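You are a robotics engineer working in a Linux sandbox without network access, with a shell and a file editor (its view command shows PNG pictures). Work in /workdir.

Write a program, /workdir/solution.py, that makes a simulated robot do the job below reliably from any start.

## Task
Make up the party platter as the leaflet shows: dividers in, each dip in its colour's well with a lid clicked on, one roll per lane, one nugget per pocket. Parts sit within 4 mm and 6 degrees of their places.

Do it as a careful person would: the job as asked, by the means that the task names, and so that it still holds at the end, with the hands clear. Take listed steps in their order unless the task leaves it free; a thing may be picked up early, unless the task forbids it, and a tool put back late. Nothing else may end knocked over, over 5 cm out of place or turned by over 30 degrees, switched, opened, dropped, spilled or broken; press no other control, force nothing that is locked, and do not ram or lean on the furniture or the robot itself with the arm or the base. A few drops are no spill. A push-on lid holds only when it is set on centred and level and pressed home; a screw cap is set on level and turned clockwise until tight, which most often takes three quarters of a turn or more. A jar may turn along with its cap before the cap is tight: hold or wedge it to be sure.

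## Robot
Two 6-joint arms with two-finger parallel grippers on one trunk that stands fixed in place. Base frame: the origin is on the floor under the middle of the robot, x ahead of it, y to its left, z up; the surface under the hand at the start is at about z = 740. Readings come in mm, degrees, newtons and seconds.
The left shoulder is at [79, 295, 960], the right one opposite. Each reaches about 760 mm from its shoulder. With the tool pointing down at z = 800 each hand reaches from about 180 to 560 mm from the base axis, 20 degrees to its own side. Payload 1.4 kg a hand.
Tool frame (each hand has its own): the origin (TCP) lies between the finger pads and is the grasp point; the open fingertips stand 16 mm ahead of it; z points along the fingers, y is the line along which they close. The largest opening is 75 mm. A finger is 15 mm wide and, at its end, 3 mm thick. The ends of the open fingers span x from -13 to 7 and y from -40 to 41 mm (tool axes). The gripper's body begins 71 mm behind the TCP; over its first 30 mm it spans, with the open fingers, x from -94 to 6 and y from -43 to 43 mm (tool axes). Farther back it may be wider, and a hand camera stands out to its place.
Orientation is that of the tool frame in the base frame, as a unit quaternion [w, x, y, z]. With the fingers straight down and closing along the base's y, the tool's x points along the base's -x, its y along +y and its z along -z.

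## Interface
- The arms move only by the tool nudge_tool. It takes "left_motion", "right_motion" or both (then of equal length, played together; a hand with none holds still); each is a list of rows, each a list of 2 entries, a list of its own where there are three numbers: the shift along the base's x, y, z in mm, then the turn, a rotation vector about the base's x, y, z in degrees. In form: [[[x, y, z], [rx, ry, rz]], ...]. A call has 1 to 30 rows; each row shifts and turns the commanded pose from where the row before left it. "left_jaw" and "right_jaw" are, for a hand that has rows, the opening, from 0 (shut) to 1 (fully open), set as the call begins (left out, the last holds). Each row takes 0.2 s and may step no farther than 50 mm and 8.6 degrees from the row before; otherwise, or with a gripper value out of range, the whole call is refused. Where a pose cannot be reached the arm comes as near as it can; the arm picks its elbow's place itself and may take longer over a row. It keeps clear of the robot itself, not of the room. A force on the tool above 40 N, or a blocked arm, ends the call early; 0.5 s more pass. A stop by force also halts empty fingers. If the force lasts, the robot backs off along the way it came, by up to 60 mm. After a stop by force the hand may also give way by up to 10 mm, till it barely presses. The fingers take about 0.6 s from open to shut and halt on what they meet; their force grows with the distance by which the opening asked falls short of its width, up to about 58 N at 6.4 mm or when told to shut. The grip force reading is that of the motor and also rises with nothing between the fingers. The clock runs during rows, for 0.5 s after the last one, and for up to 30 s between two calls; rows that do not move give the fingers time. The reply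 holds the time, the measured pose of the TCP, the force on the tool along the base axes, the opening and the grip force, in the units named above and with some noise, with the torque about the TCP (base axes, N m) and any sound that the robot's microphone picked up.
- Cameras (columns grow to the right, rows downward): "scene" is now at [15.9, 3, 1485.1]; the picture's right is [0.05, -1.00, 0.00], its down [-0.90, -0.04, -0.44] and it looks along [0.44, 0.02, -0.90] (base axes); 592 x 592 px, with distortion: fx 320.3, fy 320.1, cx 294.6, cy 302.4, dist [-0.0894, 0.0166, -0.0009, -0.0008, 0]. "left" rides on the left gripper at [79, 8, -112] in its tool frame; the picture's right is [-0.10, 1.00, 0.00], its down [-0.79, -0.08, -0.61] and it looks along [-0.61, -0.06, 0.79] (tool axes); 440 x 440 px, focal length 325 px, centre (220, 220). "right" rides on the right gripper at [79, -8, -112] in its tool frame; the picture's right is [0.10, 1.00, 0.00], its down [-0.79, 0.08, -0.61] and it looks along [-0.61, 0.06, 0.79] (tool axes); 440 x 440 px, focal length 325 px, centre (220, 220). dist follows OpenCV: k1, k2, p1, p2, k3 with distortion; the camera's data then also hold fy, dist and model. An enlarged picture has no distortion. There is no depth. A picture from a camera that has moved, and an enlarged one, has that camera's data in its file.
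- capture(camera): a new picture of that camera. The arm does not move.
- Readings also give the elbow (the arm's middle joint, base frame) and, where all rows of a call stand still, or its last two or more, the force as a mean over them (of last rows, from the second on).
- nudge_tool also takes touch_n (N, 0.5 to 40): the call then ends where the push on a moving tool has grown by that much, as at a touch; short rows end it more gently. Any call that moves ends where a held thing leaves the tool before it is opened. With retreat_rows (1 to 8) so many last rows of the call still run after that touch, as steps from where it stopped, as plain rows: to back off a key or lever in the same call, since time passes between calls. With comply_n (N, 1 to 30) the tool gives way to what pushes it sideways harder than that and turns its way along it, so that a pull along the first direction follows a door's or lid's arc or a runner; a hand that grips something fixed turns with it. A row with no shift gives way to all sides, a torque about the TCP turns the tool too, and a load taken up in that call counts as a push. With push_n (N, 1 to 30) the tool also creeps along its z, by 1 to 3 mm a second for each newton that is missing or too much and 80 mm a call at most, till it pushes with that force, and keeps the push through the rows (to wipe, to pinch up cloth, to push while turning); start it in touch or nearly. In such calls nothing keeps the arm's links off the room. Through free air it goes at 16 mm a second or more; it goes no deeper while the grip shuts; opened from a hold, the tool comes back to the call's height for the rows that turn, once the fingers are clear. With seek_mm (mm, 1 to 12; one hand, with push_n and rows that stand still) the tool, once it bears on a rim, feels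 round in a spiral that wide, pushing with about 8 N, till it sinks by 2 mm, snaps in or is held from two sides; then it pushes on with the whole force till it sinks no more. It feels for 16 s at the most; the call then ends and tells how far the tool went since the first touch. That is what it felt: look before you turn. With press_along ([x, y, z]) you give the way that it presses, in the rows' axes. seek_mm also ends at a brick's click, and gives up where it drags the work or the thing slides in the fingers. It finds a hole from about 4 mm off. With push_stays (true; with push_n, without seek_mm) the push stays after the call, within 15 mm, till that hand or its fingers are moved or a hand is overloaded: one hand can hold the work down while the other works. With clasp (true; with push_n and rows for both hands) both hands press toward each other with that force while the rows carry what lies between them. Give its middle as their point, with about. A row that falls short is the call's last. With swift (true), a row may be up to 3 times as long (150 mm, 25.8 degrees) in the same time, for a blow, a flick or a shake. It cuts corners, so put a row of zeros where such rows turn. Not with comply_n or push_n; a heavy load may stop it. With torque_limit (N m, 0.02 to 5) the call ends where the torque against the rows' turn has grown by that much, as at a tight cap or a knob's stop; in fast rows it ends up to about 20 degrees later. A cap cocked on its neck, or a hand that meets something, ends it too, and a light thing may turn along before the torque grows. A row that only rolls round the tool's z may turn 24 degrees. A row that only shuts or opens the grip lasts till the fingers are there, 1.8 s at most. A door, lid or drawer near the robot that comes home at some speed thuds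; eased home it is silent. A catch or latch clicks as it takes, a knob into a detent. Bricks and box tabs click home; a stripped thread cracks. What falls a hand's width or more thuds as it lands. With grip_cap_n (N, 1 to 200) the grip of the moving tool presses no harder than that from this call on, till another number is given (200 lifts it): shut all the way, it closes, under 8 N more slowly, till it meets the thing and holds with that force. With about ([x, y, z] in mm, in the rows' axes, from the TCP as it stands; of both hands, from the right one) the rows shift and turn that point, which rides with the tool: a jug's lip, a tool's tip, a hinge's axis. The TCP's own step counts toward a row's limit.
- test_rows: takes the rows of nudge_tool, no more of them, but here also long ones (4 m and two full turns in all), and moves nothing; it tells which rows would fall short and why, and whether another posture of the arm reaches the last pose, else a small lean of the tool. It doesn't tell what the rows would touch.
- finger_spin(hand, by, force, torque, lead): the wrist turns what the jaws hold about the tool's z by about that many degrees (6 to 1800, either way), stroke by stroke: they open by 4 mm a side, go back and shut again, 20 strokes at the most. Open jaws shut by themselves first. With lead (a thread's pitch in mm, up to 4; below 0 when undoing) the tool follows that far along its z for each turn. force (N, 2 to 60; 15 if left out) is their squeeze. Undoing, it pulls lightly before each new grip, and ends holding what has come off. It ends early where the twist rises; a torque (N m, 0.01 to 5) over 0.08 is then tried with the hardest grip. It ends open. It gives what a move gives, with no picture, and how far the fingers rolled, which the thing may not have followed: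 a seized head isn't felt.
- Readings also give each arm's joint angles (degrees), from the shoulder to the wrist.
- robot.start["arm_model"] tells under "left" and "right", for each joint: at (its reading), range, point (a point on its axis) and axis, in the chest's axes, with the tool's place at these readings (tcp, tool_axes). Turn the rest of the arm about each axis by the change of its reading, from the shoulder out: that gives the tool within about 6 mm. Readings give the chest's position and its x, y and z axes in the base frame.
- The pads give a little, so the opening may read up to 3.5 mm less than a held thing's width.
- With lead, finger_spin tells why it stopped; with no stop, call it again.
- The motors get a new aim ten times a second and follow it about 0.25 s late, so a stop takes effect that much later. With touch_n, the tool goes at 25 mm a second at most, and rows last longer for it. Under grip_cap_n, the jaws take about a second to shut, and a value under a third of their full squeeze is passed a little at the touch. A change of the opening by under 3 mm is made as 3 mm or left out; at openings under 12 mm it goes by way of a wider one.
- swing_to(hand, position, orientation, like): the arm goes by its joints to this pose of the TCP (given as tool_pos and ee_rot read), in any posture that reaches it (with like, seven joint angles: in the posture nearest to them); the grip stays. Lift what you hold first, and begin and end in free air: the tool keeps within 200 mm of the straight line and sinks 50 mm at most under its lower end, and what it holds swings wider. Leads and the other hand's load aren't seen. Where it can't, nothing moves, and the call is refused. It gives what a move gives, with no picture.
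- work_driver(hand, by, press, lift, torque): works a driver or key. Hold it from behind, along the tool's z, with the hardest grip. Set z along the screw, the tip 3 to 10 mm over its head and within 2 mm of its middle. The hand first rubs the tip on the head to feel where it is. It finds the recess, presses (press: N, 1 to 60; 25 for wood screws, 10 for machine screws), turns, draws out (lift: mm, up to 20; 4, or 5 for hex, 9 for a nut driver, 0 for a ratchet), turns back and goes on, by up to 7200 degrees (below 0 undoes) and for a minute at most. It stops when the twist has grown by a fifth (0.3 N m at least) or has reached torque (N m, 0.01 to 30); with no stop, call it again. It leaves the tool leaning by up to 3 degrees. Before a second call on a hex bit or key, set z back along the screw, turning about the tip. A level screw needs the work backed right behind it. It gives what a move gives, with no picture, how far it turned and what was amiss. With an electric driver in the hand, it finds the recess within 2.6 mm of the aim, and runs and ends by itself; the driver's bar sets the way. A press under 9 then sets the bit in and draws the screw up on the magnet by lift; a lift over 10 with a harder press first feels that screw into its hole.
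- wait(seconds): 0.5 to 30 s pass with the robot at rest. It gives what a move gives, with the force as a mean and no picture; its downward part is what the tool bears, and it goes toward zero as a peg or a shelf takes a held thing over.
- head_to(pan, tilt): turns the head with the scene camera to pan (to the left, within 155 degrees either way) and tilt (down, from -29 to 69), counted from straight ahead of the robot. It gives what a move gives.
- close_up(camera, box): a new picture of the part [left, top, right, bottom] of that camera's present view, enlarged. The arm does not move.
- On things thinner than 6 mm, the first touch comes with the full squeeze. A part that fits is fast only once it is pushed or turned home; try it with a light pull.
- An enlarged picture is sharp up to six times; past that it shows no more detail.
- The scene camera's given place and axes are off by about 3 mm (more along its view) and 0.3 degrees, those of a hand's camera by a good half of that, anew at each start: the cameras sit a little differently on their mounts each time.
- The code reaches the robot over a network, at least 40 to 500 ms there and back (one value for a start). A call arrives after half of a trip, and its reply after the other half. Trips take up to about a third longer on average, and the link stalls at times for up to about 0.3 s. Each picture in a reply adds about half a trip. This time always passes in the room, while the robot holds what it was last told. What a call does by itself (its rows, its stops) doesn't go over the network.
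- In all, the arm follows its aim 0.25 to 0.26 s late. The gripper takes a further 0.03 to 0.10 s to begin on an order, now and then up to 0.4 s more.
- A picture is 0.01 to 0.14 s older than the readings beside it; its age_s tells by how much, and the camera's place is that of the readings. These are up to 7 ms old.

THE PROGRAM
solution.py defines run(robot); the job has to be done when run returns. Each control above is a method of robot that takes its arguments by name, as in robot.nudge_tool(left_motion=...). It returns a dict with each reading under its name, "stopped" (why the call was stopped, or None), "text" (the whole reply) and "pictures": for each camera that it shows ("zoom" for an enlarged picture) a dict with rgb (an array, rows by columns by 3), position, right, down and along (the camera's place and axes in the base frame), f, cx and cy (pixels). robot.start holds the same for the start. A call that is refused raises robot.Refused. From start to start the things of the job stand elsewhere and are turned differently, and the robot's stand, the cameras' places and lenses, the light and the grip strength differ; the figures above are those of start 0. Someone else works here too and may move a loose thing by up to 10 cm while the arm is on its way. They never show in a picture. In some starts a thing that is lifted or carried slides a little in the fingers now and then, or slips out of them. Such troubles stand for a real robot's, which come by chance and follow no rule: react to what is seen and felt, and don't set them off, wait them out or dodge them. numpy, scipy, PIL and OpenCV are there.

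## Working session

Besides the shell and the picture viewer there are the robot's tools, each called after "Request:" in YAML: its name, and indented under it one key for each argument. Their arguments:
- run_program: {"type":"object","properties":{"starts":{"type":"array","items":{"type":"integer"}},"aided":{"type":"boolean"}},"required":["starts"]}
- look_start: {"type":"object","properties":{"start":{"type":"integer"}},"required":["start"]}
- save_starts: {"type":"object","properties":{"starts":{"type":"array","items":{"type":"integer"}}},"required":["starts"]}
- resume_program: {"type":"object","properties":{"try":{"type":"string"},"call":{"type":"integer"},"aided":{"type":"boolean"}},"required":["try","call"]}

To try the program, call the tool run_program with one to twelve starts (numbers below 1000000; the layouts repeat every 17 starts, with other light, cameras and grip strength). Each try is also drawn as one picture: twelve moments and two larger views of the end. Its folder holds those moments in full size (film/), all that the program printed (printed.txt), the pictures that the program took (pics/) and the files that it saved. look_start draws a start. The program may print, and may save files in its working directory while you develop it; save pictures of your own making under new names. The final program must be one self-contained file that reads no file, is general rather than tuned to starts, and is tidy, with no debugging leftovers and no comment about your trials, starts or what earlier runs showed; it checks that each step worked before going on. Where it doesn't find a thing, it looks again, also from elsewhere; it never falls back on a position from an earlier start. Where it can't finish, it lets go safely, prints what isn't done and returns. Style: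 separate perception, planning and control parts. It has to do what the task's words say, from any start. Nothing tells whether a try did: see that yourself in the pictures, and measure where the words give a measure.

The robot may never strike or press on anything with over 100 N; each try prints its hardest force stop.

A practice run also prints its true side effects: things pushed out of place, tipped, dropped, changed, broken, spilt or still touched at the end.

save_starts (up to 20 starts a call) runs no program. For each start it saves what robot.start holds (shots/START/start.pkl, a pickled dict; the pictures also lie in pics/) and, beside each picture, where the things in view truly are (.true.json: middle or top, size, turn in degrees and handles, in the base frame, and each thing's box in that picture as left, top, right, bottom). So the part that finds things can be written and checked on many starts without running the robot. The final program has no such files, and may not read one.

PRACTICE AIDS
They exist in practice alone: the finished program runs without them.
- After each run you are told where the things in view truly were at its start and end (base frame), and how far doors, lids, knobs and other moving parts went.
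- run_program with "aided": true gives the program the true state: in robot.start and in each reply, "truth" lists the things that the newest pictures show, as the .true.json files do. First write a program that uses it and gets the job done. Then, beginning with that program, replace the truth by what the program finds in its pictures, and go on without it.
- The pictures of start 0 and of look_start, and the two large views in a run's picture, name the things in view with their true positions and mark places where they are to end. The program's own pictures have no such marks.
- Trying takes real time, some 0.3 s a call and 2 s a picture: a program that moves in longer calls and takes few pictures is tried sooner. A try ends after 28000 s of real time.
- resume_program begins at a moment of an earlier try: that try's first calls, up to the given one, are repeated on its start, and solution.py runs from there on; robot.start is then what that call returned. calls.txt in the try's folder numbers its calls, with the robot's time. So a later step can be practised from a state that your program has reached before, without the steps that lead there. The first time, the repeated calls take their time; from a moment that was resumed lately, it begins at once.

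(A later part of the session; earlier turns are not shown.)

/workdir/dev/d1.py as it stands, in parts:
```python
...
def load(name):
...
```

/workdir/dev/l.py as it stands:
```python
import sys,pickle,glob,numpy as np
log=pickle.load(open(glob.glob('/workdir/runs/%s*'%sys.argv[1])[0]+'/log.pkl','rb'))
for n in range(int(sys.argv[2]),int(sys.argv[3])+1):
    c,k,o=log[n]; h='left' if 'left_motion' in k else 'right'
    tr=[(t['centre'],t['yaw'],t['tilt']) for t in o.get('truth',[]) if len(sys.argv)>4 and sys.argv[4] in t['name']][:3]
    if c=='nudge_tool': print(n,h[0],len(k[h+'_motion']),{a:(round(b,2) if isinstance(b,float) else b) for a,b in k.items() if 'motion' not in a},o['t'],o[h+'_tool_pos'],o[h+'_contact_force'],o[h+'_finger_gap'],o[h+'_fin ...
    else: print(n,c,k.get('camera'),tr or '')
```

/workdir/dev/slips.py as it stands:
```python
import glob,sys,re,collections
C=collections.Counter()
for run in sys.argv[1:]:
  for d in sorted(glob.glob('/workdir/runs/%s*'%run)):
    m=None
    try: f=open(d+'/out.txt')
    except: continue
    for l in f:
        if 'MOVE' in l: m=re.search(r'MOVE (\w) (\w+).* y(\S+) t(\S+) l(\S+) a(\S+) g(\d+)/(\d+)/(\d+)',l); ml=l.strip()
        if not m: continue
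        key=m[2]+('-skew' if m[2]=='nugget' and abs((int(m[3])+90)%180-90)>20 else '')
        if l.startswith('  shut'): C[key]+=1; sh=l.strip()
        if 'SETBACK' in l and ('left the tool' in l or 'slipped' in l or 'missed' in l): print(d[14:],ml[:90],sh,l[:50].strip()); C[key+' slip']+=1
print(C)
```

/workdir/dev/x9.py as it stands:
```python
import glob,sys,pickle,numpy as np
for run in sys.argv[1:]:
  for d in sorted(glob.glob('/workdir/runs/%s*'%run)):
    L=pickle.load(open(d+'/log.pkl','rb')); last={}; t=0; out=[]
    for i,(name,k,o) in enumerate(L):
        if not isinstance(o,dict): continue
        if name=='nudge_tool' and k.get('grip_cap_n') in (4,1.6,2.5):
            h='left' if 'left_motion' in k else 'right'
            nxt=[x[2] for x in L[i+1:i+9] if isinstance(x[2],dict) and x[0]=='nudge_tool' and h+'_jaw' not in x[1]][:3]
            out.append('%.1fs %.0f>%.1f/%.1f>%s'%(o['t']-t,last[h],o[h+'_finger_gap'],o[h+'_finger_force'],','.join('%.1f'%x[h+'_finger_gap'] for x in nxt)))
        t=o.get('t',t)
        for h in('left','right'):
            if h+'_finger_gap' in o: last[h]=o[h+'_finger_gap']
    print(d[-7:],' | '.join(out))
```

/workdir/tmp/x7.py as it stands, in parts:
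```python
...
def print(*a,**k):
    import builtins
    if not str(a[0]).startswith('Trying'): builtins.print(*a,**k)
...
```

Request:
run_program:
  starts: [62,63,64,65,66,67,68,71,75,76]
  aided: true

```text
start 62: the program ran to its end; ended at 1926 s after 774 calls; force stops 0; side effects: none; picture: runs/035_start62/film.png
truly, at the start (base frame, mm): party platter middle [384.0, -8.0, 755.0], turned -89.0 degrees; platter divider middle [394.0, -404.0, 767.0], turned -90.0 degrees; platter divider middle [394.0, -450.0, 767.0], turned -90.0 degrees; golden spring roll middle [229.0, 432.0, 760.0], turned -102.0 degrees; golden spring roll middle [300.0, 379.0, 760.0], turned -94.0 degrees; golden spring roll middle [361.0, 334.0, 760.0], turned -88.0 degrees; golden spring roll middle [416.0, 375.0, 760.0], turned -95.0 degrees; golden spring roll middle [474.0, 367.0, 760.0], turned -90.0 degrees; golden spring roll middle [532.0, 371.0, 760.0], turned -93.0 degrees; golden nugget middle [226.0, 218.0, 759.0], turned -81.0 degrees; golden nugget middle [225.0, 299.0, 759.0], turned 108.0 degrees; golden nugget middle [354.0, 240.0, 759.0], turned 90.0 degrees; golden nugget middle [412.0, 246.0, 759.0], turned -89.0 degrees; golden nugget middle [525.0, 243.0, 759.0], turned -63.0 degrees; golden nugget middle [702.0, 308.0, 751.0], turned -4.0 degrees; chilli dip cup middle [344.0, -248.0, 764.0], turned 55.0 degrees
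truly, at the end (base frame, mm): party platter middle [384.0, -8.0, 755.0], turned -89.0 degrees; platter divider middle [383.0, 34.0, 765.0], turned -89.0 degrees; platter divider middle [385.0, -50.0, 765.0], turned -89.0 degrees; golden spring roll middle [282.0, 97.0, 758.0], turned 90.0 degrees; golden spring roll middle [323.0, 96.0, 758.0], turned -90.0 degrees; golden spring roll middle [480.0, 99.0, 758.0], turned -89.0 degrees; golden spring roll middle [362.0, 97.0, 758.0], turned -89.0 degrees; golden spring roll middle [442.0, 97.0, 758.0], turned -88.0 degrees; golden spring roll middle [402.0, 97.0, 758.0], turned -89.0 degrees; golden nugget middle [465.0, -142.0, 757.0], turned -177.0 degrees; golden nugget middle [387.0, -87.0, 757.0], turned -179.0 degrees; golden nugget middle [464.0, -84.0, 757.0], turned -178.0 degrees; golden nugget middle [309.0, -145.0, 757.0], turned -2.0 degrees; golden nugget middle [388.0, -143.0, 757.0], turned 1.0 degrees; golden nugget middle [307.0, -89.0, 757.0], turned -1.0 degrees; chilli dip cup middle [306.0, -10.0, 762.0], turned 56.0 degrees
The platter is made up.

start 63: the program ran to its end; ended at 1709 s after 738 calls; force stops 0; side effects: none; picture: runs/035_start63/film.png
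truly, at the start (base frame, mm): party platter middle [440.0, -21.0, 755.0], turned -89.0 degrees; platter divider middle [390.0, -408.0, 767.0], turned -90.0 degrees; platter divider middle [390.0, -454.0, 767.0], turned -90.0 degrees; golden spring roll middle [226.0, 400.0, 760.0], turned 99.0 degrees; golden spring roll middle [306.0, 413.0, 760.0], turned -91.0 degrees; golden spring roll middle [350.0, 353.0, 760.0], turned -90.0 degrees; golden spring roll middle [399.0, 391.0, 760.0], turned 92.0 degrees; golden spring roll middle [466.0, 352.0, 760.0], turned -89.0 degrees; golden spring roll middle [524.0, 358.0, 760.0], turned -92.0 degrees; golden nugget middle [233.0, 224.0, 759.0], turned -86.0 degrees; golden nugget middle [291.0, 231.0, 759.0], turned -97.0 degrees; golden nugget middle [354.0, 247.0, 759.0], turned 89.0 degrees; golden nugget middle [407.0, 230.0, 759.0], turned -88.0 degrees; golden nugget middle [489.0, 200.0, 759.0], turned -84.0 degrees; golden nugget middle [654.0, 243.0, 751.0], turned -153.0 degrees; chilli dip cup middle [382.0, -254.0, 764.0], turned -90.0 degrees
truly, at the end (base frame, mm): party platter middle [440.0, -21.0, 755.0], turned -89.0 degrees; platter divider middle [441.0, -63.0, 765.0], turned -89.0 degrees; platter divider middle [439.0, 21.0, 765.0], turned -89.0 degrees; golden spring roll middle [340.0, 82.0, 758.0], turned 91.0 degrees; golden spring roll middle [538.0, 85.0, 758.0], turned -90.0 degrees; golden spring roll middle [499.0, 85.0, 758.0], turned -91.0 degrees; golden spring roll middle [458.0, 85.0, 758.0], turned 90.0 degrees; golden spring roll middle [418.0, 85.0, 758.0], turned -90.0 degrees; golden spring roll middle [380.0, 84.0, 758.0], turned -89.0 degrees; golden nugget middle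 [442.0, -158.0, 757.0], turned -175.0 degrees; golden nugget middle [522.0, -157.0, 757.0], turned 179.0 degrees; golden nugget middle [442.0, -98.0, 757.0], turned -177.0 degrees; golden nugget middle [521.0, -99.0, 757.0], turned 178.0 degrees; golden nugget middle [364.0, -159.0, 757.0], turned 2.0 degrees; golden nugget middle [364.0, -99.0, 757.0], turned -175.0 degrees; chilli dip cup middle [363.0, -23.0, 762.0], turned -88.0 degrees
The platter is made up.

start 64: the program ran to its end; ended at 1776 s after 816 calls; force stops 0; side effects: none; picture: runs/035_start64/film.png
truly, at the start (base frame, mm): party platter middle [417.0, 22.0, 755.0], turned -89.0 degrees; platter divider middle [394.0, -361.0, 767.0], turned -90.0 degrees; platter divider middle [394.0, -407.0, 767.0], turned -90.0 degrees; golden spring roll middle [225.0, 450.0, 760.0], turned -84.0 degrees; golden spring roll middle [291.0, 421.0, 760.0], turned -91.0 degrees; golden spring roll middle [349.0, 416.0, 760.0], turned -88.0 degrees; golden spring roll middle [407.0, 423.0, 760.0], turned -92.0 degrees; golden spring roll middle [465.0, 418.0, 760.0], turned -87.0 degrees; golden spring roll middle [570.0, 487.0, 752.0], turned 106.0 degrees; golden nugget middle [217.0, 322.0, 759.0], turned 99.0 degrees; golden nugget middle [289.0, 271.0, 759.0], turned 15.0 degrees; golden nugget middle [351.0, 285.0, 759.0], turned 93.0 degrees; golden nugget middle [409.0, 294.0, 759.0], turned -86.0 degrees; golden nugget middle [600.0, 342.0, 751.0], turned 116.0 degrees; golden nugget middle [526.0, 389.0, 759.0], turned -91.0 degrees; chilli dip cup middle [383.0, -207.0, 764.0], turned -90.0 degrees
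truly, at the end (base frame, mm): party platter middle [417.0, 22.0, 755.0], turned -89.0 degrees; platter divider middle [416.0, 65.0, 765.0], turned -89.0 degrees; platter divider middle [418.0, -19.0, 765.0], turned -89.0 degrees; golden spring roll middle [357.0, 127.0, 758.0], turned -89.0 degrees; golden spring roll middle [436.0, 127.0, 758.0], turned -89.0 degrees; golden spring roll middle [514.0, 130.0, 758.0], turned -90.0 degrees; golden spring roll middle [397.0, 127.0, 758.0], turned -89.0 degrees; golden spring roll middle [476.0, 129.0, 758.0], turned -89.0 degrees; golden spring roll middle [317.0, 126.0, 758.0], turned 90.0 degrees; golden nugget middle [418.0, -55.0, 757.0], turned -177.0 degrees; golden nugget middle [499.0, -112.0, 757.0], turned -3.0 degrees; golden nugget middle [341.0, -116.0, 757.0], turned -179.0 degrees; golden nugget middle [421.0, -114.0, 757.0], turned 1.0 degrees; golden nugget middle [342.0, -56.0, 757.0], turned 2.0 degrees; golden nugget middle [496.0, -55.0, 757.0], turned -179.0 degrees; chilli dip cup middle [340.0, 21.0, 762.0], turned -89.0 degrees
The platter is made up.

start 65: the program ran to its end; ended at 1848 s after 818 calls; force stops 0; side effects: party roll1 broken; picture: runs/035_start65/film.png
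truly, at the start (base frame, mm): party platter middle [352.0, 108.0, 755.0], turned -85.0 degrees; platter divider middle [345.0, -293.0, 767.0], turned -90.0 degrees; platter divider middle [345.0, -339.0, 767.0], turned -90.0 degrees; golden spring roll middle [192.0, 492.0, 760.0], turned -85.0 degrees; golden spring roll middle [250.0, 500.0, 760.0], turned -90.0 degrees; golden spring roll middle [308.0, 496.0, 760.0], turned -87.0 degrees; golden spring roll middle [366.0, 503.0, 760.0], turned -91.0 degrees; golden spring roll middle [424.0, 499.0, 760.0], turned -86.0 degrees; golden spring roll middle [482.0, 507.0, 760.0], turned -89.0 degrees; golden nugget middle [178.0, 354.0, 759.0], turned -97.0 degrees; golden nugget middle [254.0, 371.0, 759.0], turned -94.0 degrees; golden nugget middle [312.0, 365.0, 759.0], turned 94.0 degrees; golden nugget middle [370.0, 374.0, 759.0], turned -85.0 degrees; golden nugget middle [428.0, 342.0, 759.0], turned -101.0 degrees; golden nugget middle [579.0, 420.0, 751.0], turned 125.0 degrees; chilli dip cup middle [352.0, -155.0, 764.0], turned 84.0 degrees
truly, at the end (base frame, mm): party platter middle [352.0, 108.0, 755.0], turned -85.0 degrees; platter divider middle [348.0, 150.0, 765.0], turned -85.0 degrees; platter divider middle [356.0, 66.0, 765.0], turned -85.0 degrees; golden spring roll middle [442.0, 221.0, 758.0], turned -87.0 degrees; golden spring roll middle [324.0, 214.0, 758.0], turned 95.0 degrees; golden spring roll middle [363.0, 214.0, 758.0], turned -85.0 degrees; golden spring roll middle [286.0, 207.0, 758.0], turned -85.0 degrees; golden spring roll middle [403.0, 217.0, 758.0], turned -86.0 degrees; golden spring roll middle [245.0, 205.0, 758.0], turned -86.0 degrees; golden nugget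 middle [282.0, 22.0, 757.0], turned -176.0 degrees; golden nugget middle [365.0, -28.0, 757.0], turned -175.0 degrees; golden nugget middle [288.0, -35.0, 757.0], turned 3.0 degrees; golden nugget middle [436.0, 36.0, 757.0], turned -173.0 degrees; golden nugget middle [443.0, -20.0, 757.0], turned -173.0 degrees; golden nugget middle [358.0, 31.0, 757.0], turned 4.0 degrees; chilli dip cup middle [274.0, 100.0, 762.0], turned 89.0 degrees
The platter is made up.

start 66: the program ran to its end; ended at 2083 s after 879 calls; force stops 0; side effects: party roll4 broken; picture: runs/035_start66/film.png
truly, at the start (base frame, mm): party platter middle [450.0, -66.0, 755.0], turned -90.0 degrees; platter divider middle [430.0, -460.0, 767.0], turned -88.0 degrees; platter divider middle [432.0, -506.0, 767.0], turned -88.0 degrees; golden spring roll middle [300.0, 301.0, 760.0], turned -87.0 degrees; golden spring roll middle [358.0, 307.0, 760.0], turned -92.0 degrees; golden spring roll middle [416.0, 301.0, 760.0], turned -89.0 degrees; golden spring roll middle [474.0, 307.0, 760.0], turned -93.0 degrees; golden spring roll middle [532.0, 301.0, 760.0], turned -88.0 degrees; golden spring roll middle [590.0, 307.0, 760.0], turned -91.0 degrees; golden nugget middle [296.0, 156.0, 759.0], turned -96.0 degrees; golden nugget middle [358.0, 178.0, 759.0], turned -96.0 degrees; golden nugget middle [416.0, 170.0, 759.0], turned 92.0 degrees; golden nugget middle [474.0, 178.0, 759.0], turned -87.0 degrees; golden nugget middle [554.0, 203.0, 759.0], turned -66.0 degrees; golden nugget middle [683.0, 249.0, 751.0], turned -34.0 degrees; chilli dip cup middle [413.0, -306.0, 764.0], turned -88.0 degrees
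truly, at the end (base frame, mm): party platter middle [450.0, -66.0, 755.0], turned -90.0 degrees; platter divider middle [450.0, -24.0, 765.0], turned -90.0 degrees; platter divider middle [451.0, -108.0, 765.0], turned -90.0 degrees; golden spring roll middle [430.0, 39.0, 758.0], turned -90.0 degrees; golden spring roll middle [510.0, 41.0, 758.0], turned -90.0 degrees; golden spring roll middle [549.0, 40.0, 758.0], turned -91.0 degrees; golden spring roll middle [390.0, 40.0, 758.0], turned -91.0 degrees; golden spring roll middle [470.0, 38.0, 758.0], turned -91.0 degrees; golden spring roll middle [353.0, 39.0, 758.0], turned -89.0 degrees; golden nugget middle [530.0, -200.0, 757.0], turned -178.0 degrees; golden nugget middle [451.0, -202.0, 757.0], turned -177.0 degrees; golden nugget middle [373.0, -201.0, 757.0], turned 1.0 degrees; golden nugget middle [530.0, -143.0, 757.0], turned -179.0 degrees; golden nugget middle [373.0, -143.0, 757.0], turned 1.0 degrees; golden nugget middle [452.0, -145.0, 757.0], turned -3.0 degrees; chilli dip cup middle [373.0, -66.0, 762.0], turned -87.0 degrees
The platter is made up.

start 67: the program ran to its end; ended at 1942 s after 750 calls; force stops 0; side effects: none; picture: runs/035_start67/film.png
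truly, at the start (base frame, mm): party platter middle [376.0, 31.0, 755.0], turned -88.0 degrees; platter divider middle [327.0, -355.0, 767.0], turned -89.0 degrees; platter divider middle [328.0, -401.0, 767.0], turned -89.0 degrees; golden spring roll middle [175.0, 455.0, 760.0], turned 89.0 degrees; golden spring roll middle [244.0, 420.0, 760.0], turned -88.0 degrees; golden spring roll middle [302.0, 418.0, 760.0], turned -85.0 degrees; golden spring roll middle [359.0, 428.0, 760.0], turned -89.0 degrees; golden spring roll middle [417.0, 427.0, 760.0], turned -84.0 degrees; golden spring roll middle [475.0, 437.0, 760.0], turned -87.0 degrees; golden nugget middle [184.0, 327.0, 759.0], turned 95.0 degrees; golden nugget middle [249.0, 280.0, 759.0], turned -83.0 degrees; golden nugget middle [312.0, 287.0, 759.0], turned 96.0 degrees; golden nugget middle [369.0, 300.0, 759.0], turned -83.0 degrees; golden nugget middle [417.0, 338.0, 759.0], turned -81.0 degrees; golden nugget middle [507.0, 340.0, 759.0], turned 121.0 degrees; chilli dip cup middle [314.0, -202.0, 764.0], turned -89.0 degrees
truly, at the end (base frame, mm): party platter middle [376.0, 30.0, 755.0], turned -88.0 degrees; platter divider middle [377.0, -12.0, 765.0], turned -88.0 degrees; platter divider middle [374.0, 73.0, 765.0], turned -88.0 degrees; golden spring roll middle [273.0, 133.0, 758.0], turned -89.0 degrees; golden spring roll middle [314.0, 133.0, 758.0], turned -89.0 degrees; golden spring roll middle [392.0, 137.0, 758.0], turned -88.0 degrees; golden spring roll middle [471.0, 139.0, 758.0], turned -89.0 degrees; golden spring roll middle [353.0, 135.0, 758.0], turned -88.0 degrees; golden spring roll middle [431.0, 138.0, 758.0], turned -88.0 degrees; golden nugget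 middle [300.0, -50.0, 757.0], turned -179.0 degrees; golden nugget middle [301.0, -107.0, 757.0], turned 2.0 degrees; golden nugget middle [378.0, -49.0, 757.0], turned -178.0 degrees; golden nugget middle [458.0, -44.0, 757.0], turned 2.0 degrees; golden nugget middle [381.0, -105.0, 757.0], turned 2.0 degrees; golden nugget middle [459.0, -104.0, 757.0], turned -177.0 degrees; chilli dip cup middle [298.0, 27.0, 762.0], turned -88.0 degrees
The platter is made up.

start 68: the program ran to its end; ended at 2087 s after 852 calls; force stops 0; side effects: none; picture: runs/035_start68/film.png
truly, at the start (base frame, mm): party platter middle [350.0, -16.0, 755.0], turned -90.0 degrees; platter divider middle [345.0, -393.0, 767.0], turned -90.0 degrees; platter divider middle [345.0, -439.0, 767.0], turned -90.0 degrees; golden spring roll middle [178.0, 400.0, 760.0], turned 90.0 degrees; golden spring roll middle [239.0, 393.0, 760.0], turned 90.0 degrees; golden spring roll middle [316.0, 351.0, 760.0], turned -89.0 degrees; golden spring roll middle [374.0, 357.0, 760.0], turned -93.0 degrees; golden spring roll middle [432.0, 351.0, 760.0], turned -88.0 degrees; golden spring roll middle [490.0, 357.0, 760.0], turned -91.0 degrees; golden nugget middle [217.0, 282.0, 759.0], turned -3.0 degrees; golden nugget middle [254.0, 195.0, 759.0], turned -100.0 degrees; golden nugget middle [316.0, 220.0, 759.0], turned 92.0 degrees; golden nugget middle [374.0, 228.0, 759.0], turned -87.0 degrees; golden nugget middle [626.0, 237.0, 751.0], turned -133.0 degrees; golden nugget middle [490.0, 228.0, 759.0], turned -94.0 degrees; chilli dip cup middle [335.0, -239.0, 764.0], turned -90.0 degrees
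truly, at the end (base frame, mm): party platter middle [350.0, -16.0, 755.0], turned -90.0 degrees; platter divider middle [350.0, -59.0, 765.0], turned -90.0 degrees; platter divider middle [351.0, 26.0, 765.0], turned -90.0 degrees; golden spring roll middle [252.0, 90.0, 758.0], turned -91.0 degrees; golden spring roll middle [408.0, 90.0, 758.0], turned 90.0 degrees; golden spring roll middle [369.0, 89.0, 758.0], turned -91.0 degrees; golden spring roll middle [290.0, 89.0, 758.0], turned -91.0 degrees; golden spring roll middle [329.0, 90.0, 758.0], turned -91.0 degrees; golden spring roll middle [447.0, 90.0, 758.0], turned -91.0 degrees; golden nugget middle [350.0, -93.0, 757.0], turned -177.0 degrees; golden nugget middle [430.0, -152.0, 757.0], turned -180.0 degrees; golden nugget middle [349.0, -152.0, 757.0], turned 179.0 degrees; golden nugget middle [274.0, -152.0, 757.0], turned 0.0 degrees; golden nugget middle [273.0, -95.0, 757.0], turned 0.0 degrees; golden nugget middle [429.0, -93.0, 757.0], turned -2.0 degrees; chilli dip cup middle [272.0, -17.0, 762.0], turned -92.0 degrees
The platter is made up.

start 71: the program ran to its end; ended at 2151 s after 1055 calls; force stops 0; side effects: none; picture: runs/035_start71/film.png
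truly, at the start (base frame, mm): party platter middle [365.0, -75.0, 755.0], turned -91.0 degrees; platter divider middle [327.0, -462.0, 767.0], turned -91.0 degrees; platter divider middle [326.0, -508.0, 767.0], turned -91.0 degrees; golden spring roll middle [200.0, 301.0, 760.0], turned -87.0 degrees; golden spring roll middle [258.0, 307.0, 760.0], turned -92.0 degrees; golden spring roll middle [316.0, 301.0, 760.0], turned -89.0 degrees; golden spring roll middle [374.0, 307.0, 760.0], turned -93.0 degrees; golden spring roll middle [432.0, 301.0, 760.0], turned -88.0 degrees; golden spring roll middle [490.0, 307.0, 760.0], turned -91.0 degrees; golden nugget middle [200.0, 170.0, 759.0], turned -85.0 degrees; golden nugget middle [258.0, 178.0, 759.0], turned -96.0 degrees; golden nugget middle [316.0, 170.0, 759.0], turned 92.0 degrees; golden nugget middle [388.0, 147.0, 759.0], turned -63.0 degrees; golden nugget middle [617.0, 183.0, 751.0], turned 11.0 degrees; golden nugget middle [479.0, 198.0, 759.0], turned 156.0 degrees; chilli dip cup middle [353.0, -317.0, 764.0], turned -93.0 degrees
truly, at the end (base frame, mm): party platter middle [365.0, -75.0, 755.0], turned -91.0 degrees; platter divider middle [366.0, -33.0, 765.0], turned -91.0 degrees; platter divider middle [365.0, -116.0, 765.0], turned -91.0 degrees; golden spring roll middle [268.0, 32.0, 758.0], turned -90.0 degrees; golden spring roll middle [425.0, 30.0, 758.0], turned -91.0 degrees; golden spring roll middle [385.0, 31.0, 758.0], turned -91.0 degrees; golden spring roll middle [346.0, 31.0, 758.0], turned -91.0 degrees; golden spring roll middle [307.0, 30.0, 758.0], turned -91.0 degrees; golden spring roll middle [463.0, 31.0, 758.0], turned -91.0 degrees; golden nugget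 middle [365.0, -153.0, 757.0], turned -2.0 degrees; golden nugget middle [445.0, -211.0, 757.0], turned -179.0 degrees; golden nugget middle [365.0, -210.0, 757.0], turned 1.0 degrees; golden nugget middle [285.0, -211.0, 757.0], turned -1.0 degrees; golden nugget middle [285.0, -152.0, 757.0], turned 1.0 degrees; golden nugget middle [442.0, -153.0, 757.0], turned -179.0 degrees; chilli dip cup middle [287.0, -75.0, 762.0], turned -94.0 degrees
The platter is made up.

start 75: the program ran to its end; ended at 1982 s after 936 calls; force stops 0; side effects: none; picture: runs/035_start75/film.png
truly, at the start (base frame, mm): party platter middle [463.0, -53.0, 755.0], turned -91.0 degrees; platter divider middle [445.0, -443.0, 767.0], turned -90.0 degrees; platter divider middle [445.0, -489.0, 767.0], turned -90.0 degrees; golden spring roll middle [293.0, 340.0, 760.0], turned -88.0 degrees; golden spring roll middle [351.0, 346.0, 760.0], turned -93.0 degrees; golden spring roll middle [409.0, 339.0, 760.0], turned -90.0 degrees; golden spring roll middle [467.0, 344.0, 760.0], turned -94.0 degrees; golden spring roll middle [539.0, 376.0, 760.0], turned 96.0 degrees; golden spring roll middle [627.0, 333.0, 758.0], turned 151.0 degrees; golden nugget middle [292.0, 209.0, 759.0], turned -86.0 degrees; golden nugget middle [350.0, 217.0, 759.0], turned -97.0 degrees; golden nugget middle [408.0, 208.0, 759.0], turned 91.0 degrees; golden nugget middle [468.0, 200.0, 759.0], turned 89.0 degrees; golden nugget middle [524.0, 207.0, 759.0], turned 85.0 degrees; golden nugget middle [598.0, 230.0, 759.0], turned 11.0 degrees; chilli dip cup middle [435.0, -289.0, 764.0], turned -90.0 degrees
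truly, at the end (base frame, mm): party platter middle [463.0, -53.0, 755.0], turned -91.0 degrees; platter divider middle [464.0, -11.0, 765.0], turned -91.0 degrees; platter divider middle [462.0, -95.0, 765.0], turned -91.0 degrees; golden spring roll middle [447.0, 53.0, 758.0], turned -91.0 degrees; golden spring roll middle [563.0, 49.0, 758.0], turned -92.0 degrees; golden spring roll middle [525.0, 51.0, 758.0], turned -91.0 degrees; golden spring roll middle [483.0, 52.0, 758.0], turned -91.0 degrees; golden spring roll middle [405.0, 53.0, 758.0], turned 88.0 degrees; golden spring roll middle [366.0, 55.0, 758.0], turned 88.0 degrees; golden nugget middle [541.0, -191.0, 757.0], turned -180.0 degrees; golden nugget middle [462.0, -189.0, 757.0], turned 180.0 degrees; golden nugget middle [383.0, -188.0, 757.0], turned 179.0 degrees; golden nugget middle [541.0, -133.0, 757.0], turned 0.0 degrees; golden nugget middle [462.0, -131.0, 757.0], turned -1.0 degrees; golden nugget middle [384.0, -129.0, 757.0], turned -5.0 degrees; chilli dip cup middle [385.0, -52.0, 762.0], turned -91.0 degrees
The platter is made up.

start 76: the program ran to its end; ended at 1837 s after 811 calls; force stops 0; side effects: none; picture: runs/035_start76/film.png
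truly, at the start (base frame, mm): party platter middle [400.0, 34.0, 755.0], turned -90.0 degrees; platter divider middle [395.0, -343.0, 767.0], turned -90.0 degrees; platter divider middle [395.0, -389.0, 767.0], turned -90.0 degrees; golden spring roll middle [250.0, 401.0, 760.0], turned -87.0 degrees; golden spring roll middle [308.0, 407.0, 760.0], turned -92.0 degrees; golden spring roll middle [366.0, 401.0, 760.0], turned -89.0 degrees; golden spring roll middle [375.0, 491.0, 753.0], turned 0.0 degrees; golden spring roll middle [494.0, 469.0, 760.0], turned 85.0 degrees; golden spring roll middle [582.0, 425.0, 753.0], turned -90.0 degrees; golden nugget middle [250.0, 270.0, 759.0], turned -85.0 degrees; golden nugget middle [308.0, 278.0, 759.0], turned -96.0 degrees; golden nugget middle [366.0, 270.0, 759.0], turned 92.0 degrees; golden nugget middle [429.0, 381.0, 759.0], turned 159.0 degrees; golden nugget middle [633.0, 299.0, 751.0], turned -97.0 degrees; golden nugget middle [562.0, 306.0, 759.0], turned 83.0 degrees; chilli dip cup middle [385.0, -189.0, 764.0], turned -90.0 degrees
truly, at the end (base frame, mm): party platter middle [400.0, 34.0, 755.0], turned -90.0 degrees; platter divider middle [400.0, -8.0, 765.0], turned -90.0 degrees; platter divider middle [400.0, 76.0, 765.0], turned -90.0 degrees; golden spring roll middle [459.0, 140.0, 758.0], turned -89.0 degrees; golden spring roll middle [420.0, 139.0, 758.0], turned -90.0 degrees; golden spring roll middle [497.0, 140.0, 758.0], turned -90.0 degrees; golden spring roll middle [338.0, 139.0, 757.0], turned -91.0 degrees; golden spring roll middle [380.0, 139.0, 758.0], turned 89.0 degrees; golden spring roll middle [298.0, 138.0, 758.0], turned -91.0 degrees; golden nugget middle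 [323.0, -102.0, 757.0], turned -3.0 degrees; golden nugget middle [401.0, -103.0, 757.0], turned 179.0 degrees; golden nugget middle [478.0, -44.0, 757.0], turned -178.0 degrees; golden nugget middle [479.0, -100.0, 757.0], turned -178.0 degrees; golden nugget middle [324.0, -46.0, 757.0], turned 0.0 degrees; golden nugget middle [401.0, -45.0, 757.0], turned -2.0 degrees; chilli dip cup middle [322.0, 34.0, 762.0], turned -99.0 degrees
The platter is made up.
```

```bash
cd /workdir; python3 dev/x9.py 035; python3 dev/slips.py 035 | tail -20 | cut -c1-200; python3 dev/y1.py roll 035
```

```text
start62 3.7s 44>23.0/6.2>23.0,23.0,23.0 | 3.7s 44>25.6/2.7>25.6,25.6,25.6 | 3.7s 44>24.4/3.5>24.4,24.4,24.4 | 3.9s 44>26.0/1.4>26.0,26.0,26.0 | 3.8s 44>23.4/4.7>23.4,23.2,23.2 | 3.8s 44>25.8/1.6>25.8,25.8,25.8
start63 3.8s 44>25.9/1.9>25.9,25.9,26.2 | 3.6s 44>23.4/5.0>23.4,23.4,23.4 | 3.6s 44>23.4/5.4>23.4,23.4,23.4 | 3.8s 44>23.4/5.1>23.4,23.4,23.4 | 3.6s 43>24.1/3.9>24.1,24.1,24.1 | 3.5s 44>25.9/1.8>25.9,25.9,25.9
start64 3.4s 44>24.3/3.6>24.3,24.3,24.3 | 3.7s 44>23.5/5.1>23.5,23.5,23.5 | 3.5s 44>23.7/4.8>23.7,23.7,23.7 | 3.4s 44>26.0/1.8>26.0,26.0,26.0 | 3.6s 44>23.3/5.2>23.3,23.3,23.3 | 3.4s 43>24.1/3.1>24.1,24.1,24.1
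start65 3.4s 44>25.6/2.1>25.6,25.6,25.6 | 3.5s 44>26.2/1.5>26.2,26.2,26.2 | 3.5s 44>23.4/4.8>23.4,23.4,23.4 | 3.5s 44>23.4/4.8>23.4,23.4,23.4 | 3.9s 44>25.9/1.8>25.9,25.9,25.9 | 3.8s 44>23.4/5.2>23.4,23.4,23.4 | 3.6s 35>17.3/5.3>34.6,34.6,34.6 | 3.3s 35>18.6/5.0>34.6,34.6,34.6 | 3.3s 35>20.2/2.4>20.2,20.2,20.2
start66 3.7s 43>24.2/3.9>24.2,24.2,24.2 | 3.7s 44>25.9/2.1>25.9,25.9,25.9 | 3.7s 44>25.6/2.1>25.6,25.6,25.6 | 3.9s 44>25.6/2.0>25.6,25.6,25.6 | 3.9s 44>26.1/2.4>26.1,26.1,26.1 | 3.7s 44>25.7/2.2>25.7,25.7,25.7
start67 3.8s 44>25.6/2.4>25.6,25.6,25.6 | 3.7s 44>25.2/2.6>25.2,25.2,25.2 | 4.1s 44>25.8/1.8>25.8,25.8,25.8 | 3.8s 44>25.6/1.9>25.6,25.6,25.6 | 3.9s 44>25.2/2.3>25.2,25.2,25.2 | 4.0s 44>25.8/2.4>25.8,25.8,25.8
start68 3.6s 44>25.3/3.1>25.3,25.3,25.3 | 3.8s 44>25.8/1.4>25.8,25.8,25.8 | 3.7s 44>25.4/2.0>25.4,25.4,25.4 | 3.8s 44>23.7/5.0>23.7,23.7,23.7 | 3.7s 44>24.3/3.4>24.3,24.3,24.3 | 3.6s 44>25.8/2.0>25.8,25.8,25.8
start71 3.5s 44>26.2/2.3>26.2,26.2,26.2 | 3.7s 44>25.8/2.3>25.6,25.6,25.6 | 3.2s 38>25.2/2.3>25.2,25.2,25.2 | 3.4s 44>25.6/2.2>25.6,25.6,25.6 | 3.4s 44>25.2/2.2>25.2,25.2,25.2 | 3.4s 44>25.8/2.2>25.8,25.8,25.8 | 3.6s 44>22.8/5.7>22.8,22.8,22.8 | 3.5s 44>25.6/2.3>25.6,25.6,25.6
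start75 3.4s 44>24.4/4.1>24.4,24.4,24.4 | 3.4s 44>26.0/2.0>26.0,26.0,26.0 | 3.4s 44>24.6/3.3>24.6,24.6,24.6 | 3.6s 44>26.2/1.7>26.2,26.2,26.2 | 3.7s 44>23.3/5.4>23.3,23.3,23.3 | 3.6s 44>23.3/5.3>23.3,23.3,23.3 | 3.0s 35>23.3/4.5>23.3,23.3,23.3
start76 3.6s 44>23.0/6.4>23.0,23.0,23.0 | 3.5s 44>24.5/3.3>24.5,24.5,24.5 | 3.7s 44>24.5/3.1>24.5,24.5,24.5 | 3.5s 44>23.8/4.8>23.8,23.8,23.8 | 4.3s 44>20.9/6.2>20.9,20.9,20.9 | 3.3s 35>22.3/2.5>22.3,22.3,22.3
035_start64 #800 t1740 MOVE r nugget(342,-55)->(340,-57) c3.4 y0 t0 l7 a0 g36/51/45 shut 25.4 6.0 #811 SETBACK the fingers missed the nugget (68, 71
035_start65 #470 t1030 MOVE l roll(325,209)->(323,210) c3.5 y180 t0 l0 a0 g28/35/33 shut 17.3 5.3 #486 SETBACK the fingers missed the roll (125, 125
035_start65 #495 t1091 MOVE l roll(326,209)->(322,210) c5.6 y180 t0 l6 a0 g28/34/33 shut 18.6 5.0 #507 SETBACK the fingers missed the roll (83, 126)
035_start71 #398 t762 MOVE r lid(319,-394)->(365,-74) c0.2 y-45 t5 l0 a0 g57/72/66 shut 0.0 0.1 #409 SETBACK the fingers missed the lid (115, 120)
Counter({'nugget': 117, 'roll': 66, 'lid': 31, 'dip': 30, 'divider': 21, 'roll slip': 2, 'nugget slip': 1, 'lid slip': 1, 'nugget-skew': 1})
035 far 1 yaw180 0 20
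   heldchg [-0.48 -0.02  1.01]±[1.07 0.8  0.78] helderr [-0.26 -0.71 -1.03]±[0.73 0.91 1.21] miss [0.01 0.01 0.19]±[0.62 0.47 0.66]
   seen-goal [ 0.17 -0.39 -0.09]±[1.17 0.68 0.07] seen-true [-0.12 -0.48 -0.54]±[0.62 0.84 0.25] true-goal [0.3  0.09 0.45]±[1.37 0.91 0.22]
035 far 1 yaw180 1 40
   heldchg [-1.28  0.34  0.02]±[1.59 0.51 0.26] helderr [ 0.17 -0.32  0.55]±[0.89 1.6  0.95] miss [-0.21  0.23 -0.04]±[0.58 0.47 0.65]
   seen-goal [-0.49 -1.49 -0.04]±[0.84 1.38 0.11] seen-true [-0.   -1.25 -0.54]±[0.79 1.   0.11] true-goal [-0.49 -0.23  0.5 ]±[1.11 1.73 0.  ]
035 far 0 yaw180 1 3
   heldchg [ 3.   -0.03  0.67]±[2.9  0.41 0.66] helderr [ 0.3  -1.47 -0.43]±[1.02 1.55 0.42] miss [ 0.27 -0.    0.17]±[0.42 0.22 0.42]
   seen-goal [-0.7   0.17 -0.07]±[0.36 1.29 0.05] seen-true [-0.8  -1.13 -0.57]±[1.36 0.53 0.05] true-goal [0.1 1.3 0.5]±[1.02 1.53 0.  ]
  gap 23.3 24.2 16 held x chg -1.21 helderr -0.51 true-goal 0.36 ± 1.03 seen -0.68
  gap 24.2 25.3 11 held x chg -1.79 helderr 0.61 true-goal -0.75 ± 0.95 seen -1.07
  gap 25.3 27 29 held x chg -0.54 helderr 0.47 true-goal -0.59 ± 1.96 seen -0.90
```

```bash
cd /workdir; awk '/MOVE . roll/{f=1} f' runs/035_start66/out.txt | cut -c1-190 | head -90
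```

```text
#358 t829 MOVE l roll(416,298)->(549,38) c2.8 y0 t-10 l-6 a2 g28/43/33
  seen #360 [ 0.7  0.2 -0.2  0.3  0.5 -0.3] (125, 125) ERR [ 0.8 -1.9 -0.4] yaw -0 tilt 0
  down #368 8 miss [-2.3 -0.2 -0.5 -0.1  0.5 -0.0] 
  shut 24.2 3.9
  held #373 [-1.7 -1.7  1.7  0.4  1.8 -1.1] ('roll', 71, 78) platter (39, 39) ERR [-0.2 -2.9 -1.1] yaw 1 tilt 2
  down #380 7 miss [ 0.2 -0.1  0.1 -0.1 -0.0 -0.0] 
  put #383 (124, 126) [-0.2 -0.6 -0.1] [ 0.7  3.4] ERR [ 0.8 -2.0 -0.6] yaw 1 tilt 2
#383 t892 MOVE l roll(358,304)->(509,38) c2.0 y0 t-10 l0 a2 g28/44/33
  seen #385 [ 0.9  2.5 -0.0  0.1  0.2 -0.2] (120, 124) ERR [ 0.9  0.4 -0.3] yaw -0 tilt 0
  down #393 8 miss [ 0.1  0.9  0.1 -0.0  0.0 -0.0] 
  shut 25.9 2.1
  held #398 [-0.1 -1.0  2.0  0.1  1.5 -0.4] ('roll', 73, 79) platter (45, 51) ERR [-0.2 -2.5 -0.7] yaw 0 tilt 0
  down #405 7 miss [-0.6 -0.2  0.1  0.0 -0.0  0.2] 
  put #408 (124, 125) [-0.0  0.7 -0.2] [ 0.7  2.8] ERR [ 0.5 -1.7 -0.7] yaw 0 tilt 0
#408 t952 MOVE l roll(531,298)->(470,38) c1.6 y180 t10 l0 a2 g28/44/33
  seen #411 [ 1.0  4.5 -0.2 -0.1 -0.2 -0.2] (120, 124) ERR [ 0.4  2.3 -0.4] yaw 0 tilt 0
  down #419 8 miss [ 0.1 -0.1 -1.1  0.3 -0.0  0.2] 
  shut 25.6 2.1
  held #423 [-0.8  0.8  0.3  0.0 -0.2 -0.5] ('roll', 52, 56) platter (78, 82) ERR [ 0.5  0.8  0.9] yaw 0 tilt 1
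  down #431 8 miss [ 0.3 -0.5  1.3 -0.0  0.1 -0.0] 
  tips up #433 [-0.7  0.6  0.2]
  gap short #434 33.900000000000006 27.7
  put #439 (117, 122) [-1.1 -1.6  0.3] [ 2.0  2.7] ERR [-1.1 -1.0 -0.2] yaw 1 tilt 1
#439 t1031 MOVE l roll(300,299)->(430,38) c1.0 y180 t0 l0 a0 g28/44/33
  seen #441 [ 1.0  4.8 -0.1 -0.5  0.1 -0.0] (120, 125) ERR [ 1.1  2.9 -0.3] yaw -0 tilt 0
  down #449 8 miss [ 0.7 -0.3 -0.3 -0.3 -0.2 -0.1] 
  shut 25.6 2.0
  held #454 [-1.0  0.5 -0.3  0.0 -0.7  0.0] ('roll', 61, 66) platter (51, 51) ERR [-0.1 -0.5  1.2] yaw -0 tilt 1
  down #461 7 miss [-0.3  0.2 -0.1  0.0 -0.1 -0.2] 
  put #464 (113, 123) [-0.4 -1.6 -0.2] [ 1.7  0.2] ERR [ 0.0 -1.9 -0.7] yaw 0 tilt 2
#464 t1091 MOVE l roll(473,304)->(391,38) c1.0 y180 t0 l0 a0 g28/44/33
  seen #466 [ 1.1  5.1 -0.1  0.1 -0.3  0.2] (117, 125) ERR [ 1.0  3.0 -0.3] yaw 0 tilt 0
  down #474 8 miss [ 0.2 -0.0  0.3  0.2  0.2 -0.3] 
  shut 26.1 2.4
  held #478 [-2.1  0.2  0.1  0.1 -0.1 -0.5] ('roll', 54, 56) platter (51, 53) ERR [-0.7 -1.2  1.7] yaw 1 tilt 1
  down #485 7 miss [-0.5  1.2 -0.3  0.2  0.1  0.1] 
  put #488 (109, 122) [-0.7 -0.6 -0.0] [ 1.0  0.4] ERR [ 0.5 -1.6 -0.5] yaw 1 tilt 2
#488 t1146 MOVE l roll(589,304)->(351,39) c3.4 y180 t0 l6 a-14 g28/43/33
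  seen #490 [ 1.0  5.0 -0.2 -0.5 -0.1 -0.5] (111, 113) ERR [ 0.0  2.8 -0.4] yaw 0 tilt 0
  down #498 8 miss [-0.0  0.5  0.4  0.1 -0.2 -0.0] 
  shut 25.7 2.2
  held #502 [-1.5  0.1 -0.1  0.3 -1.0  0.3] ('roll', 63, 74) platter (13, 51) ERR [-0.2  0.1  1.1] yaw -0 tilt 1
  down #509 7 miss [-0.3  0.0 -0.2  0.1  0.1 -0.0] 
  tips up #510 [ 0.2  0.3  1.3]
  put #513 (101, 127) [ 0.9 -1.4  0.0] [ 1.7  2.7] ERR [-0.3 -1.4 -0.5] yaw -1 tilt 2
#518 survey [2, 3, 3, 6, 6]
#518 t786 MOVE r nugget(295,154)->(528,-203) c2.2 y180 t20 l0 a0 g35/50/44
  seen #521 [-0.8 -1.9 -0.2 -0.1 -0.4 -0.8] (69, 70) ERR [-1.6 -3.7 -0.1] yaw -0 tilt 0
  down #529 8 miss [ 0.6  0.2  0.8 -0.1 -0.1 -0.2] 
  shut 34.1 6.6
  held #533 [ 1.1 -0.1 -0.0 -2.0  7.3  1.5] ('nugget', 40, 42) platter (58, 59) ERR [-2.0 -2.2  1.1] yaw -0 tilt 0
  down #540 7 miss [-0.4  0.0 -0.7 -0.1  0.0 -0.1] 
  tips up #542 [-0.1 -0.7  2.8]
  put #545 (68, 68) [ 4.3 -0.8  0.1] [ 4.4  0.3] ERR [-0.5 -1.1  0.1] yaw -0 tilt 0
#545 t1280 MOVE r nugget(532,-204)->(528,-203) c2.3 y180 t10 l0 a0 g35/44/44
  seen #547 [ 0.0 -0.0 -0.0 -0.6  0.6 -0.1] (70, 71) ERR [-0.4 -1.2  0.0] yaw -0 tilt 0
  down #554 7 miss [-0.6  0.6  0.0 -0.1  0.2 -0.3] 
  shut 33.8 8.1
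  held #558 [ 0.4 -1.7  0.0 -2.7  4.2  0.5] ('nugget', 47, 48) platter (62, 64) ERR [-0.3 -1.2  0.1] yaw -2 tilt 1
  down #565 7 miss [ 0.0 -0.2  1.1  0.1  0.1  0.0] 
  put #568 (69, 70) [ 1.5  1.9  0.0] [ 2.4  1.0] ERR [ 0.2 -1.1  0.0] yaw -1 tilt 0
#568 t1330 MOVE r nugget(356,176)->(450,-202) c3.3 y180 t30 l0 a0 g35/50/44
  seen #570 [-1.1 -1.0 -0.3 -0.5  0.0 -0.2] (69, 69) ERR [-2.2 -3.0 -0.1] yaw 0 tilt 0
  down #577 7 miss [ 0.2  0.3  1.1  0.1  0.1  0.1] 
  shut 33.7 8.0
  held #581 [ 0.6  2.0 -0.1 -2.8  5.5 -4.0] ('nugget', 28, 30) platter (76, 77) ERR [-1.1 -1.0 -0.4] yaw 5 tilt 1
  down #588 7 miss [ 0.7  0.0  0.3  0.2 -0.1 -0.0] 
  tips up #589 [-0.1  0.2  1.1]
  put #592 (67, 67) [ 5.0 -0.6  0.1] [ 5.0  7.1] ERR [ 0.5 -2.0  0.1] yaw -1 tilt 0
#592 t1389 MOVE r nugget(455,-203)->(450,-203) c1.7 y180 t0 l0 a0 g35/44/44
  seen #594 [-0.2  0.0 -0.1 -1.5  0.8  0.4] (72, 72) ERR [ 0.3 -1.9  0.0] yaw -1 tilt 0
  down #602 8 miss [ 1.1  0.7  0.6  0.2 -0.4 -0.0] 
  shut 34.1 5.8
  held #606 [ 1.0 -2.2  0.6 -0.6  1.3  1.8] ('nugget', 33, 37) platter (83, 86) ERR [-0.2 -1.8  0.3] yaw -3 tilt 2
  down #613 7 miss [ 0.2  0.2  1.4  0.0  0.0  0.0] 
  put #616 (71, 71) [ 2.0  2.3  0.0] [ 3.0  2.8] ERR [ 0.5 -0.8  0.0] yaw -0 tilt 0
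#616 t1441 MOVE r nugget(452,-200)->(450,-203) c1.7 y180 t0 l0 a0 g35/44/44
  seen #618 [ 0.2 -0.1 -0.0 -0.3  0.1  0.7] (72, 72) ERR [ 0.7 -0.9  0.0] yaw 0 tilt 0
  down #626 8 miss [-0.8 -0.3 -1.2 -0.1  0.1 -0.1] 
  shut 34.2 4.6
  held #630 [ 1.3 -0.2  0.5  0.8  2.9  2.3] ('nugget', 34, 37) platter (84, 88) ERR [ 0.0 -1.7  0.1] yaw -3 tilt 1
  down #637 7 miss [-0.2 -0.3 -0.0  0.0  0.1  0.1] 
  tips up #638 [-0.9  0.3  0.4]
  put #641 (67, 71) [ 1.0 -0.2  0.0] [ 1.0  2.7] ERR [ 0.5 -1.3  0.0] yaw -0 tilt 0
#641 t1494 MOVE r nugget(414,167)->(372,-202) c4.8 y0 t36 l0 a0 g35/50/44
  seen #643 [-1.3  1.3 -0.3  0.2  0.2  1.8] (63, 66) ERR [-3.0 -0.8 -0.1] yaw 2 tilt 0
  down #650 7 miss [-1.4 -1.7 -3.1 -0.3  0.1  0.1] 
  shut 34.1 8.8
  held #655 [-0.6  1.6 -0.8 -0.5  2.0  1.9] ('nugget', 19, 24) platter (73, 82) ERR [ 1.7 -1.7 -0.2] yaw -1 tilt 1
  down #662 7 miss [ 0.4  0.3  0.5  0.1 -0.2  0.2] 
```

```bash
cd /workdir; python3 - <<'E'
import pickle
L=pickle.load(open('runs/035_start66/log.pkl','rb'))
prev=None
for i,(n,k,o) in enumerate(L):
    if isinstance(o,dict) and o.get('truth'):
        t=[x for x in o['truth'] if 'roll' in x['name']]
        if t and prev is None: print(t[0]); prev=1
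        for x in t:
            key=tuple(x.get('size',[]))
            if key!=globals().setdefault('k0',key): print(i,x)
E
sed -n '/^#470/,/^#530/p' runs/035_start65/out.txt | cut -c1-190 | head -40; python3 dev/l.py 035_start65 472 487 | cut -c1-200
```

```text
{'name': 'golden spring roll', 'centre': [300.0, 301.0, 760.0], 'size': [101.0, 29.0, 23.0], 'yaw': -87.0, 'tilt': 0, 'foot_top_z': [748.0, 771.0]}
#470 survey [2, 3, 3, 6, 6]
#470 t1030 MOVE l roll(325,209)->(323,210) c3.5 y180 t0 l0 a0 g28/35/33
  seen #473 [-0.3 -0.0 -0.1 -3.7 -0.1 -1.0] (125, 125) ERR [-0.8 -0.8 -0.6] yaw 0 tilt 2
  down #483 8 miss [-2.2  1.2 -0.5  0.1  0.5  0.0] 
  tips up #484 [ 1.3 -0.6  1.8]
  shut 17.3 5.3
#486 SETBACK the fingers missed the roll (125, 125)
#492 survey [2, 3, 3, 6, 6]
#492 t1079 MOVE l roll(326,210)->(322,210) c4.6 y180 t0 l0 a-14 g28/35/33
  seen #495 [ 0.6 -0.8  0.1 -1.2 -0.4 -0.0] (93, 126) ERR [-0.4  0.3 -0.1] yaw -0 tilt 1
#495 t1091 MOVE l roll(326,209)->(322,210) c5.6 y180 t0 l6 a0 g28/34/33
  seen #497 [-0.3 -0.1  0.0 -0.8  1.1  0.1] (83, 126) ERR [-0.7  0.2 -0.1] yaw -0 tilt 1
  down #505 8 miss [ 1.1 -0.5  0.1 -0.1 -0.1  0.0] 
  shut 18.6 5.0
#507 SETBACK the fingers missed the roll (83, 126)
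#513 survey [2, 3, 3, 6, 6]
#513 t1127 MOVE l roll(328,210)->(300,450)* c14.7 y180 t0 l24 a0 g28/35/37
  seen #516 [-0.8  0.2  0.3 -5.0 -0.8 -1.7] (61, 125) ERR [-1.5  0.4 -0.1] yaw -1 tilt 2
#516 t1139 MOVE l roll(327,210)->(322,210) c8.9 y180 t0 l12 a-14 g28/34/33
#518 SETBACK the roll is not where it was (53, 115)
#523 survey [2, 3, 3, 5, 6]
#525 look left [ 195.0  511.7  755.0] True
#527 look left [ 195.0  371.7  755.0] True
#529 look left [ 640.0  511.7  755.0] True
#531 look left [ 640.0  371.7  755.0] True
#533 look left [ 420.0  511.7  755.0] True
#536 look right [ 420.0 -160.3  755.0] True
#539 look left [ 420.0  371.7  755.0] True
#542 look right [ 420.0 -300.3  755.0] True
#542 t1207 MOVE l roll(328,210)->(300,450)* c15.5 y180 t0 l24 a0 g28/35/37
  seen #546 [-0.8  0.2  0.3 -4.7 -0.7 -1.7] (67, 125) ERR [-1.5  0.3 -0.1] yaw -1 tilt 2
#546 t1231 MOVE l roll(327,210)->(322,210) c8.6 y180 t0 l12 a-14 g28/34/33
  seen #548 [-0.0 -3.0 -0.3  2.1 -0.5  1.8] (54, 115) ERR [-1.5 -2.8 -0.4] yaw 1 tilt 2
  down #556 8 miss [ 0.2 -0.1  0.0 -0.2 -0.1  0.1] 
  shut 20.2 2.4
  held #561 [ 7.1 -0.1  1.4 -0.0  0.8 -0.0] ('roll', 74, 76) platter (48, 51) ERR [-0.1 -2.3 -1.0] yaw 0 tilt 2
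  down #568 7 miss [ 0.7 -0.2  0.6  0.1  0.1 -0.1] 
  put #571 (97, 111) [-1.0  1.9 -0.0] [ 2.2  2.8] ERR [-2.3 -1.1 -0.5] yaw -1 tilt 1
#575 survey [2, 3, 3, 6, 6]
#575 t1290 MOVE l nugget(426,340)->(441,-21) c2.2 y180 t20 l0 a0 g35/50/44
472 l 11 {'left_jaw': 0.47} 1042.1 [326.4, 204.5, 829.9] [0.0, -0.1, 0.1] 34.2 0.1   
473 capture left 
474 l 6 {'left_jaw': 0.37} 1044.7 [325.8, 204.9, 829.0] [-0.8, 0.9, 1.0] 27.2 0.0   
475 l 6 {'left_jaw': 0.47} 1046.7 [326.3, 204.9, 829.0] [0.0, -0.4, 0.3] 35.2 0.1   
476 l 8 {} 1049.0 [327.3, 204.4, 807.4] [-0.1, -0.8, 0.6] 35.2 0.0   
477 l 7 {} 1051.1 [327.1, 206.9, 800.6] [0.0, -0.9, -0.1] 35.2 0.0   
478 l 4 {} 1052.5 [327.4, 205.2, 797.2] [0.8, 0.8, 0.6] 35.2 0.1   
479 l 3 {} 1053.8 [326.4, 205.2, 795.8] [1.1, 0.8, 0.6] 35.2 0.0   
480 l 7 {} 1055.9 [326.8, 204.5, 787.1] [0.1, 0.3, 0.6] 35.2 0.0   
481 l 4 {} 1057.3 [326.0, 205.8, 782.4] [-0.4, 0.0, 0.5] 35.2 0.0   
482 l 4 {} 1058.8 [326.1, 204.8, 777.7] [-1.1, 1.7, 2.1] 35.2 0.1   
483 l 4 {} 1060.3 [324.2, 206.5, 773.0] [-2.2, -0.3, 0.2] 35.2 0.0   
484 l 4 {} 1061.7 [325.5, 205.9, 774.8] [1.7, -1.7, -0.7] 35.2 0.1   
485 l 9 {'grip_cap_n': 2.5, 'left_jaw': 0.0} 1065.3 [326.4, 205.8, 776.3] [0.2, -0.3, -1.1] 17.3 5.3   
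486 l 6 {'left_jaw': 0.47} 1067.2 [326.1, 205.5, 776.3] [-0.1, -0.4, -0.7] 34.6 0.0   
487 l 11 {} 1070.0 [325.4, 206.9, 819.6] [0.3, -0.4, -0.1] 34.6 0.0   
```

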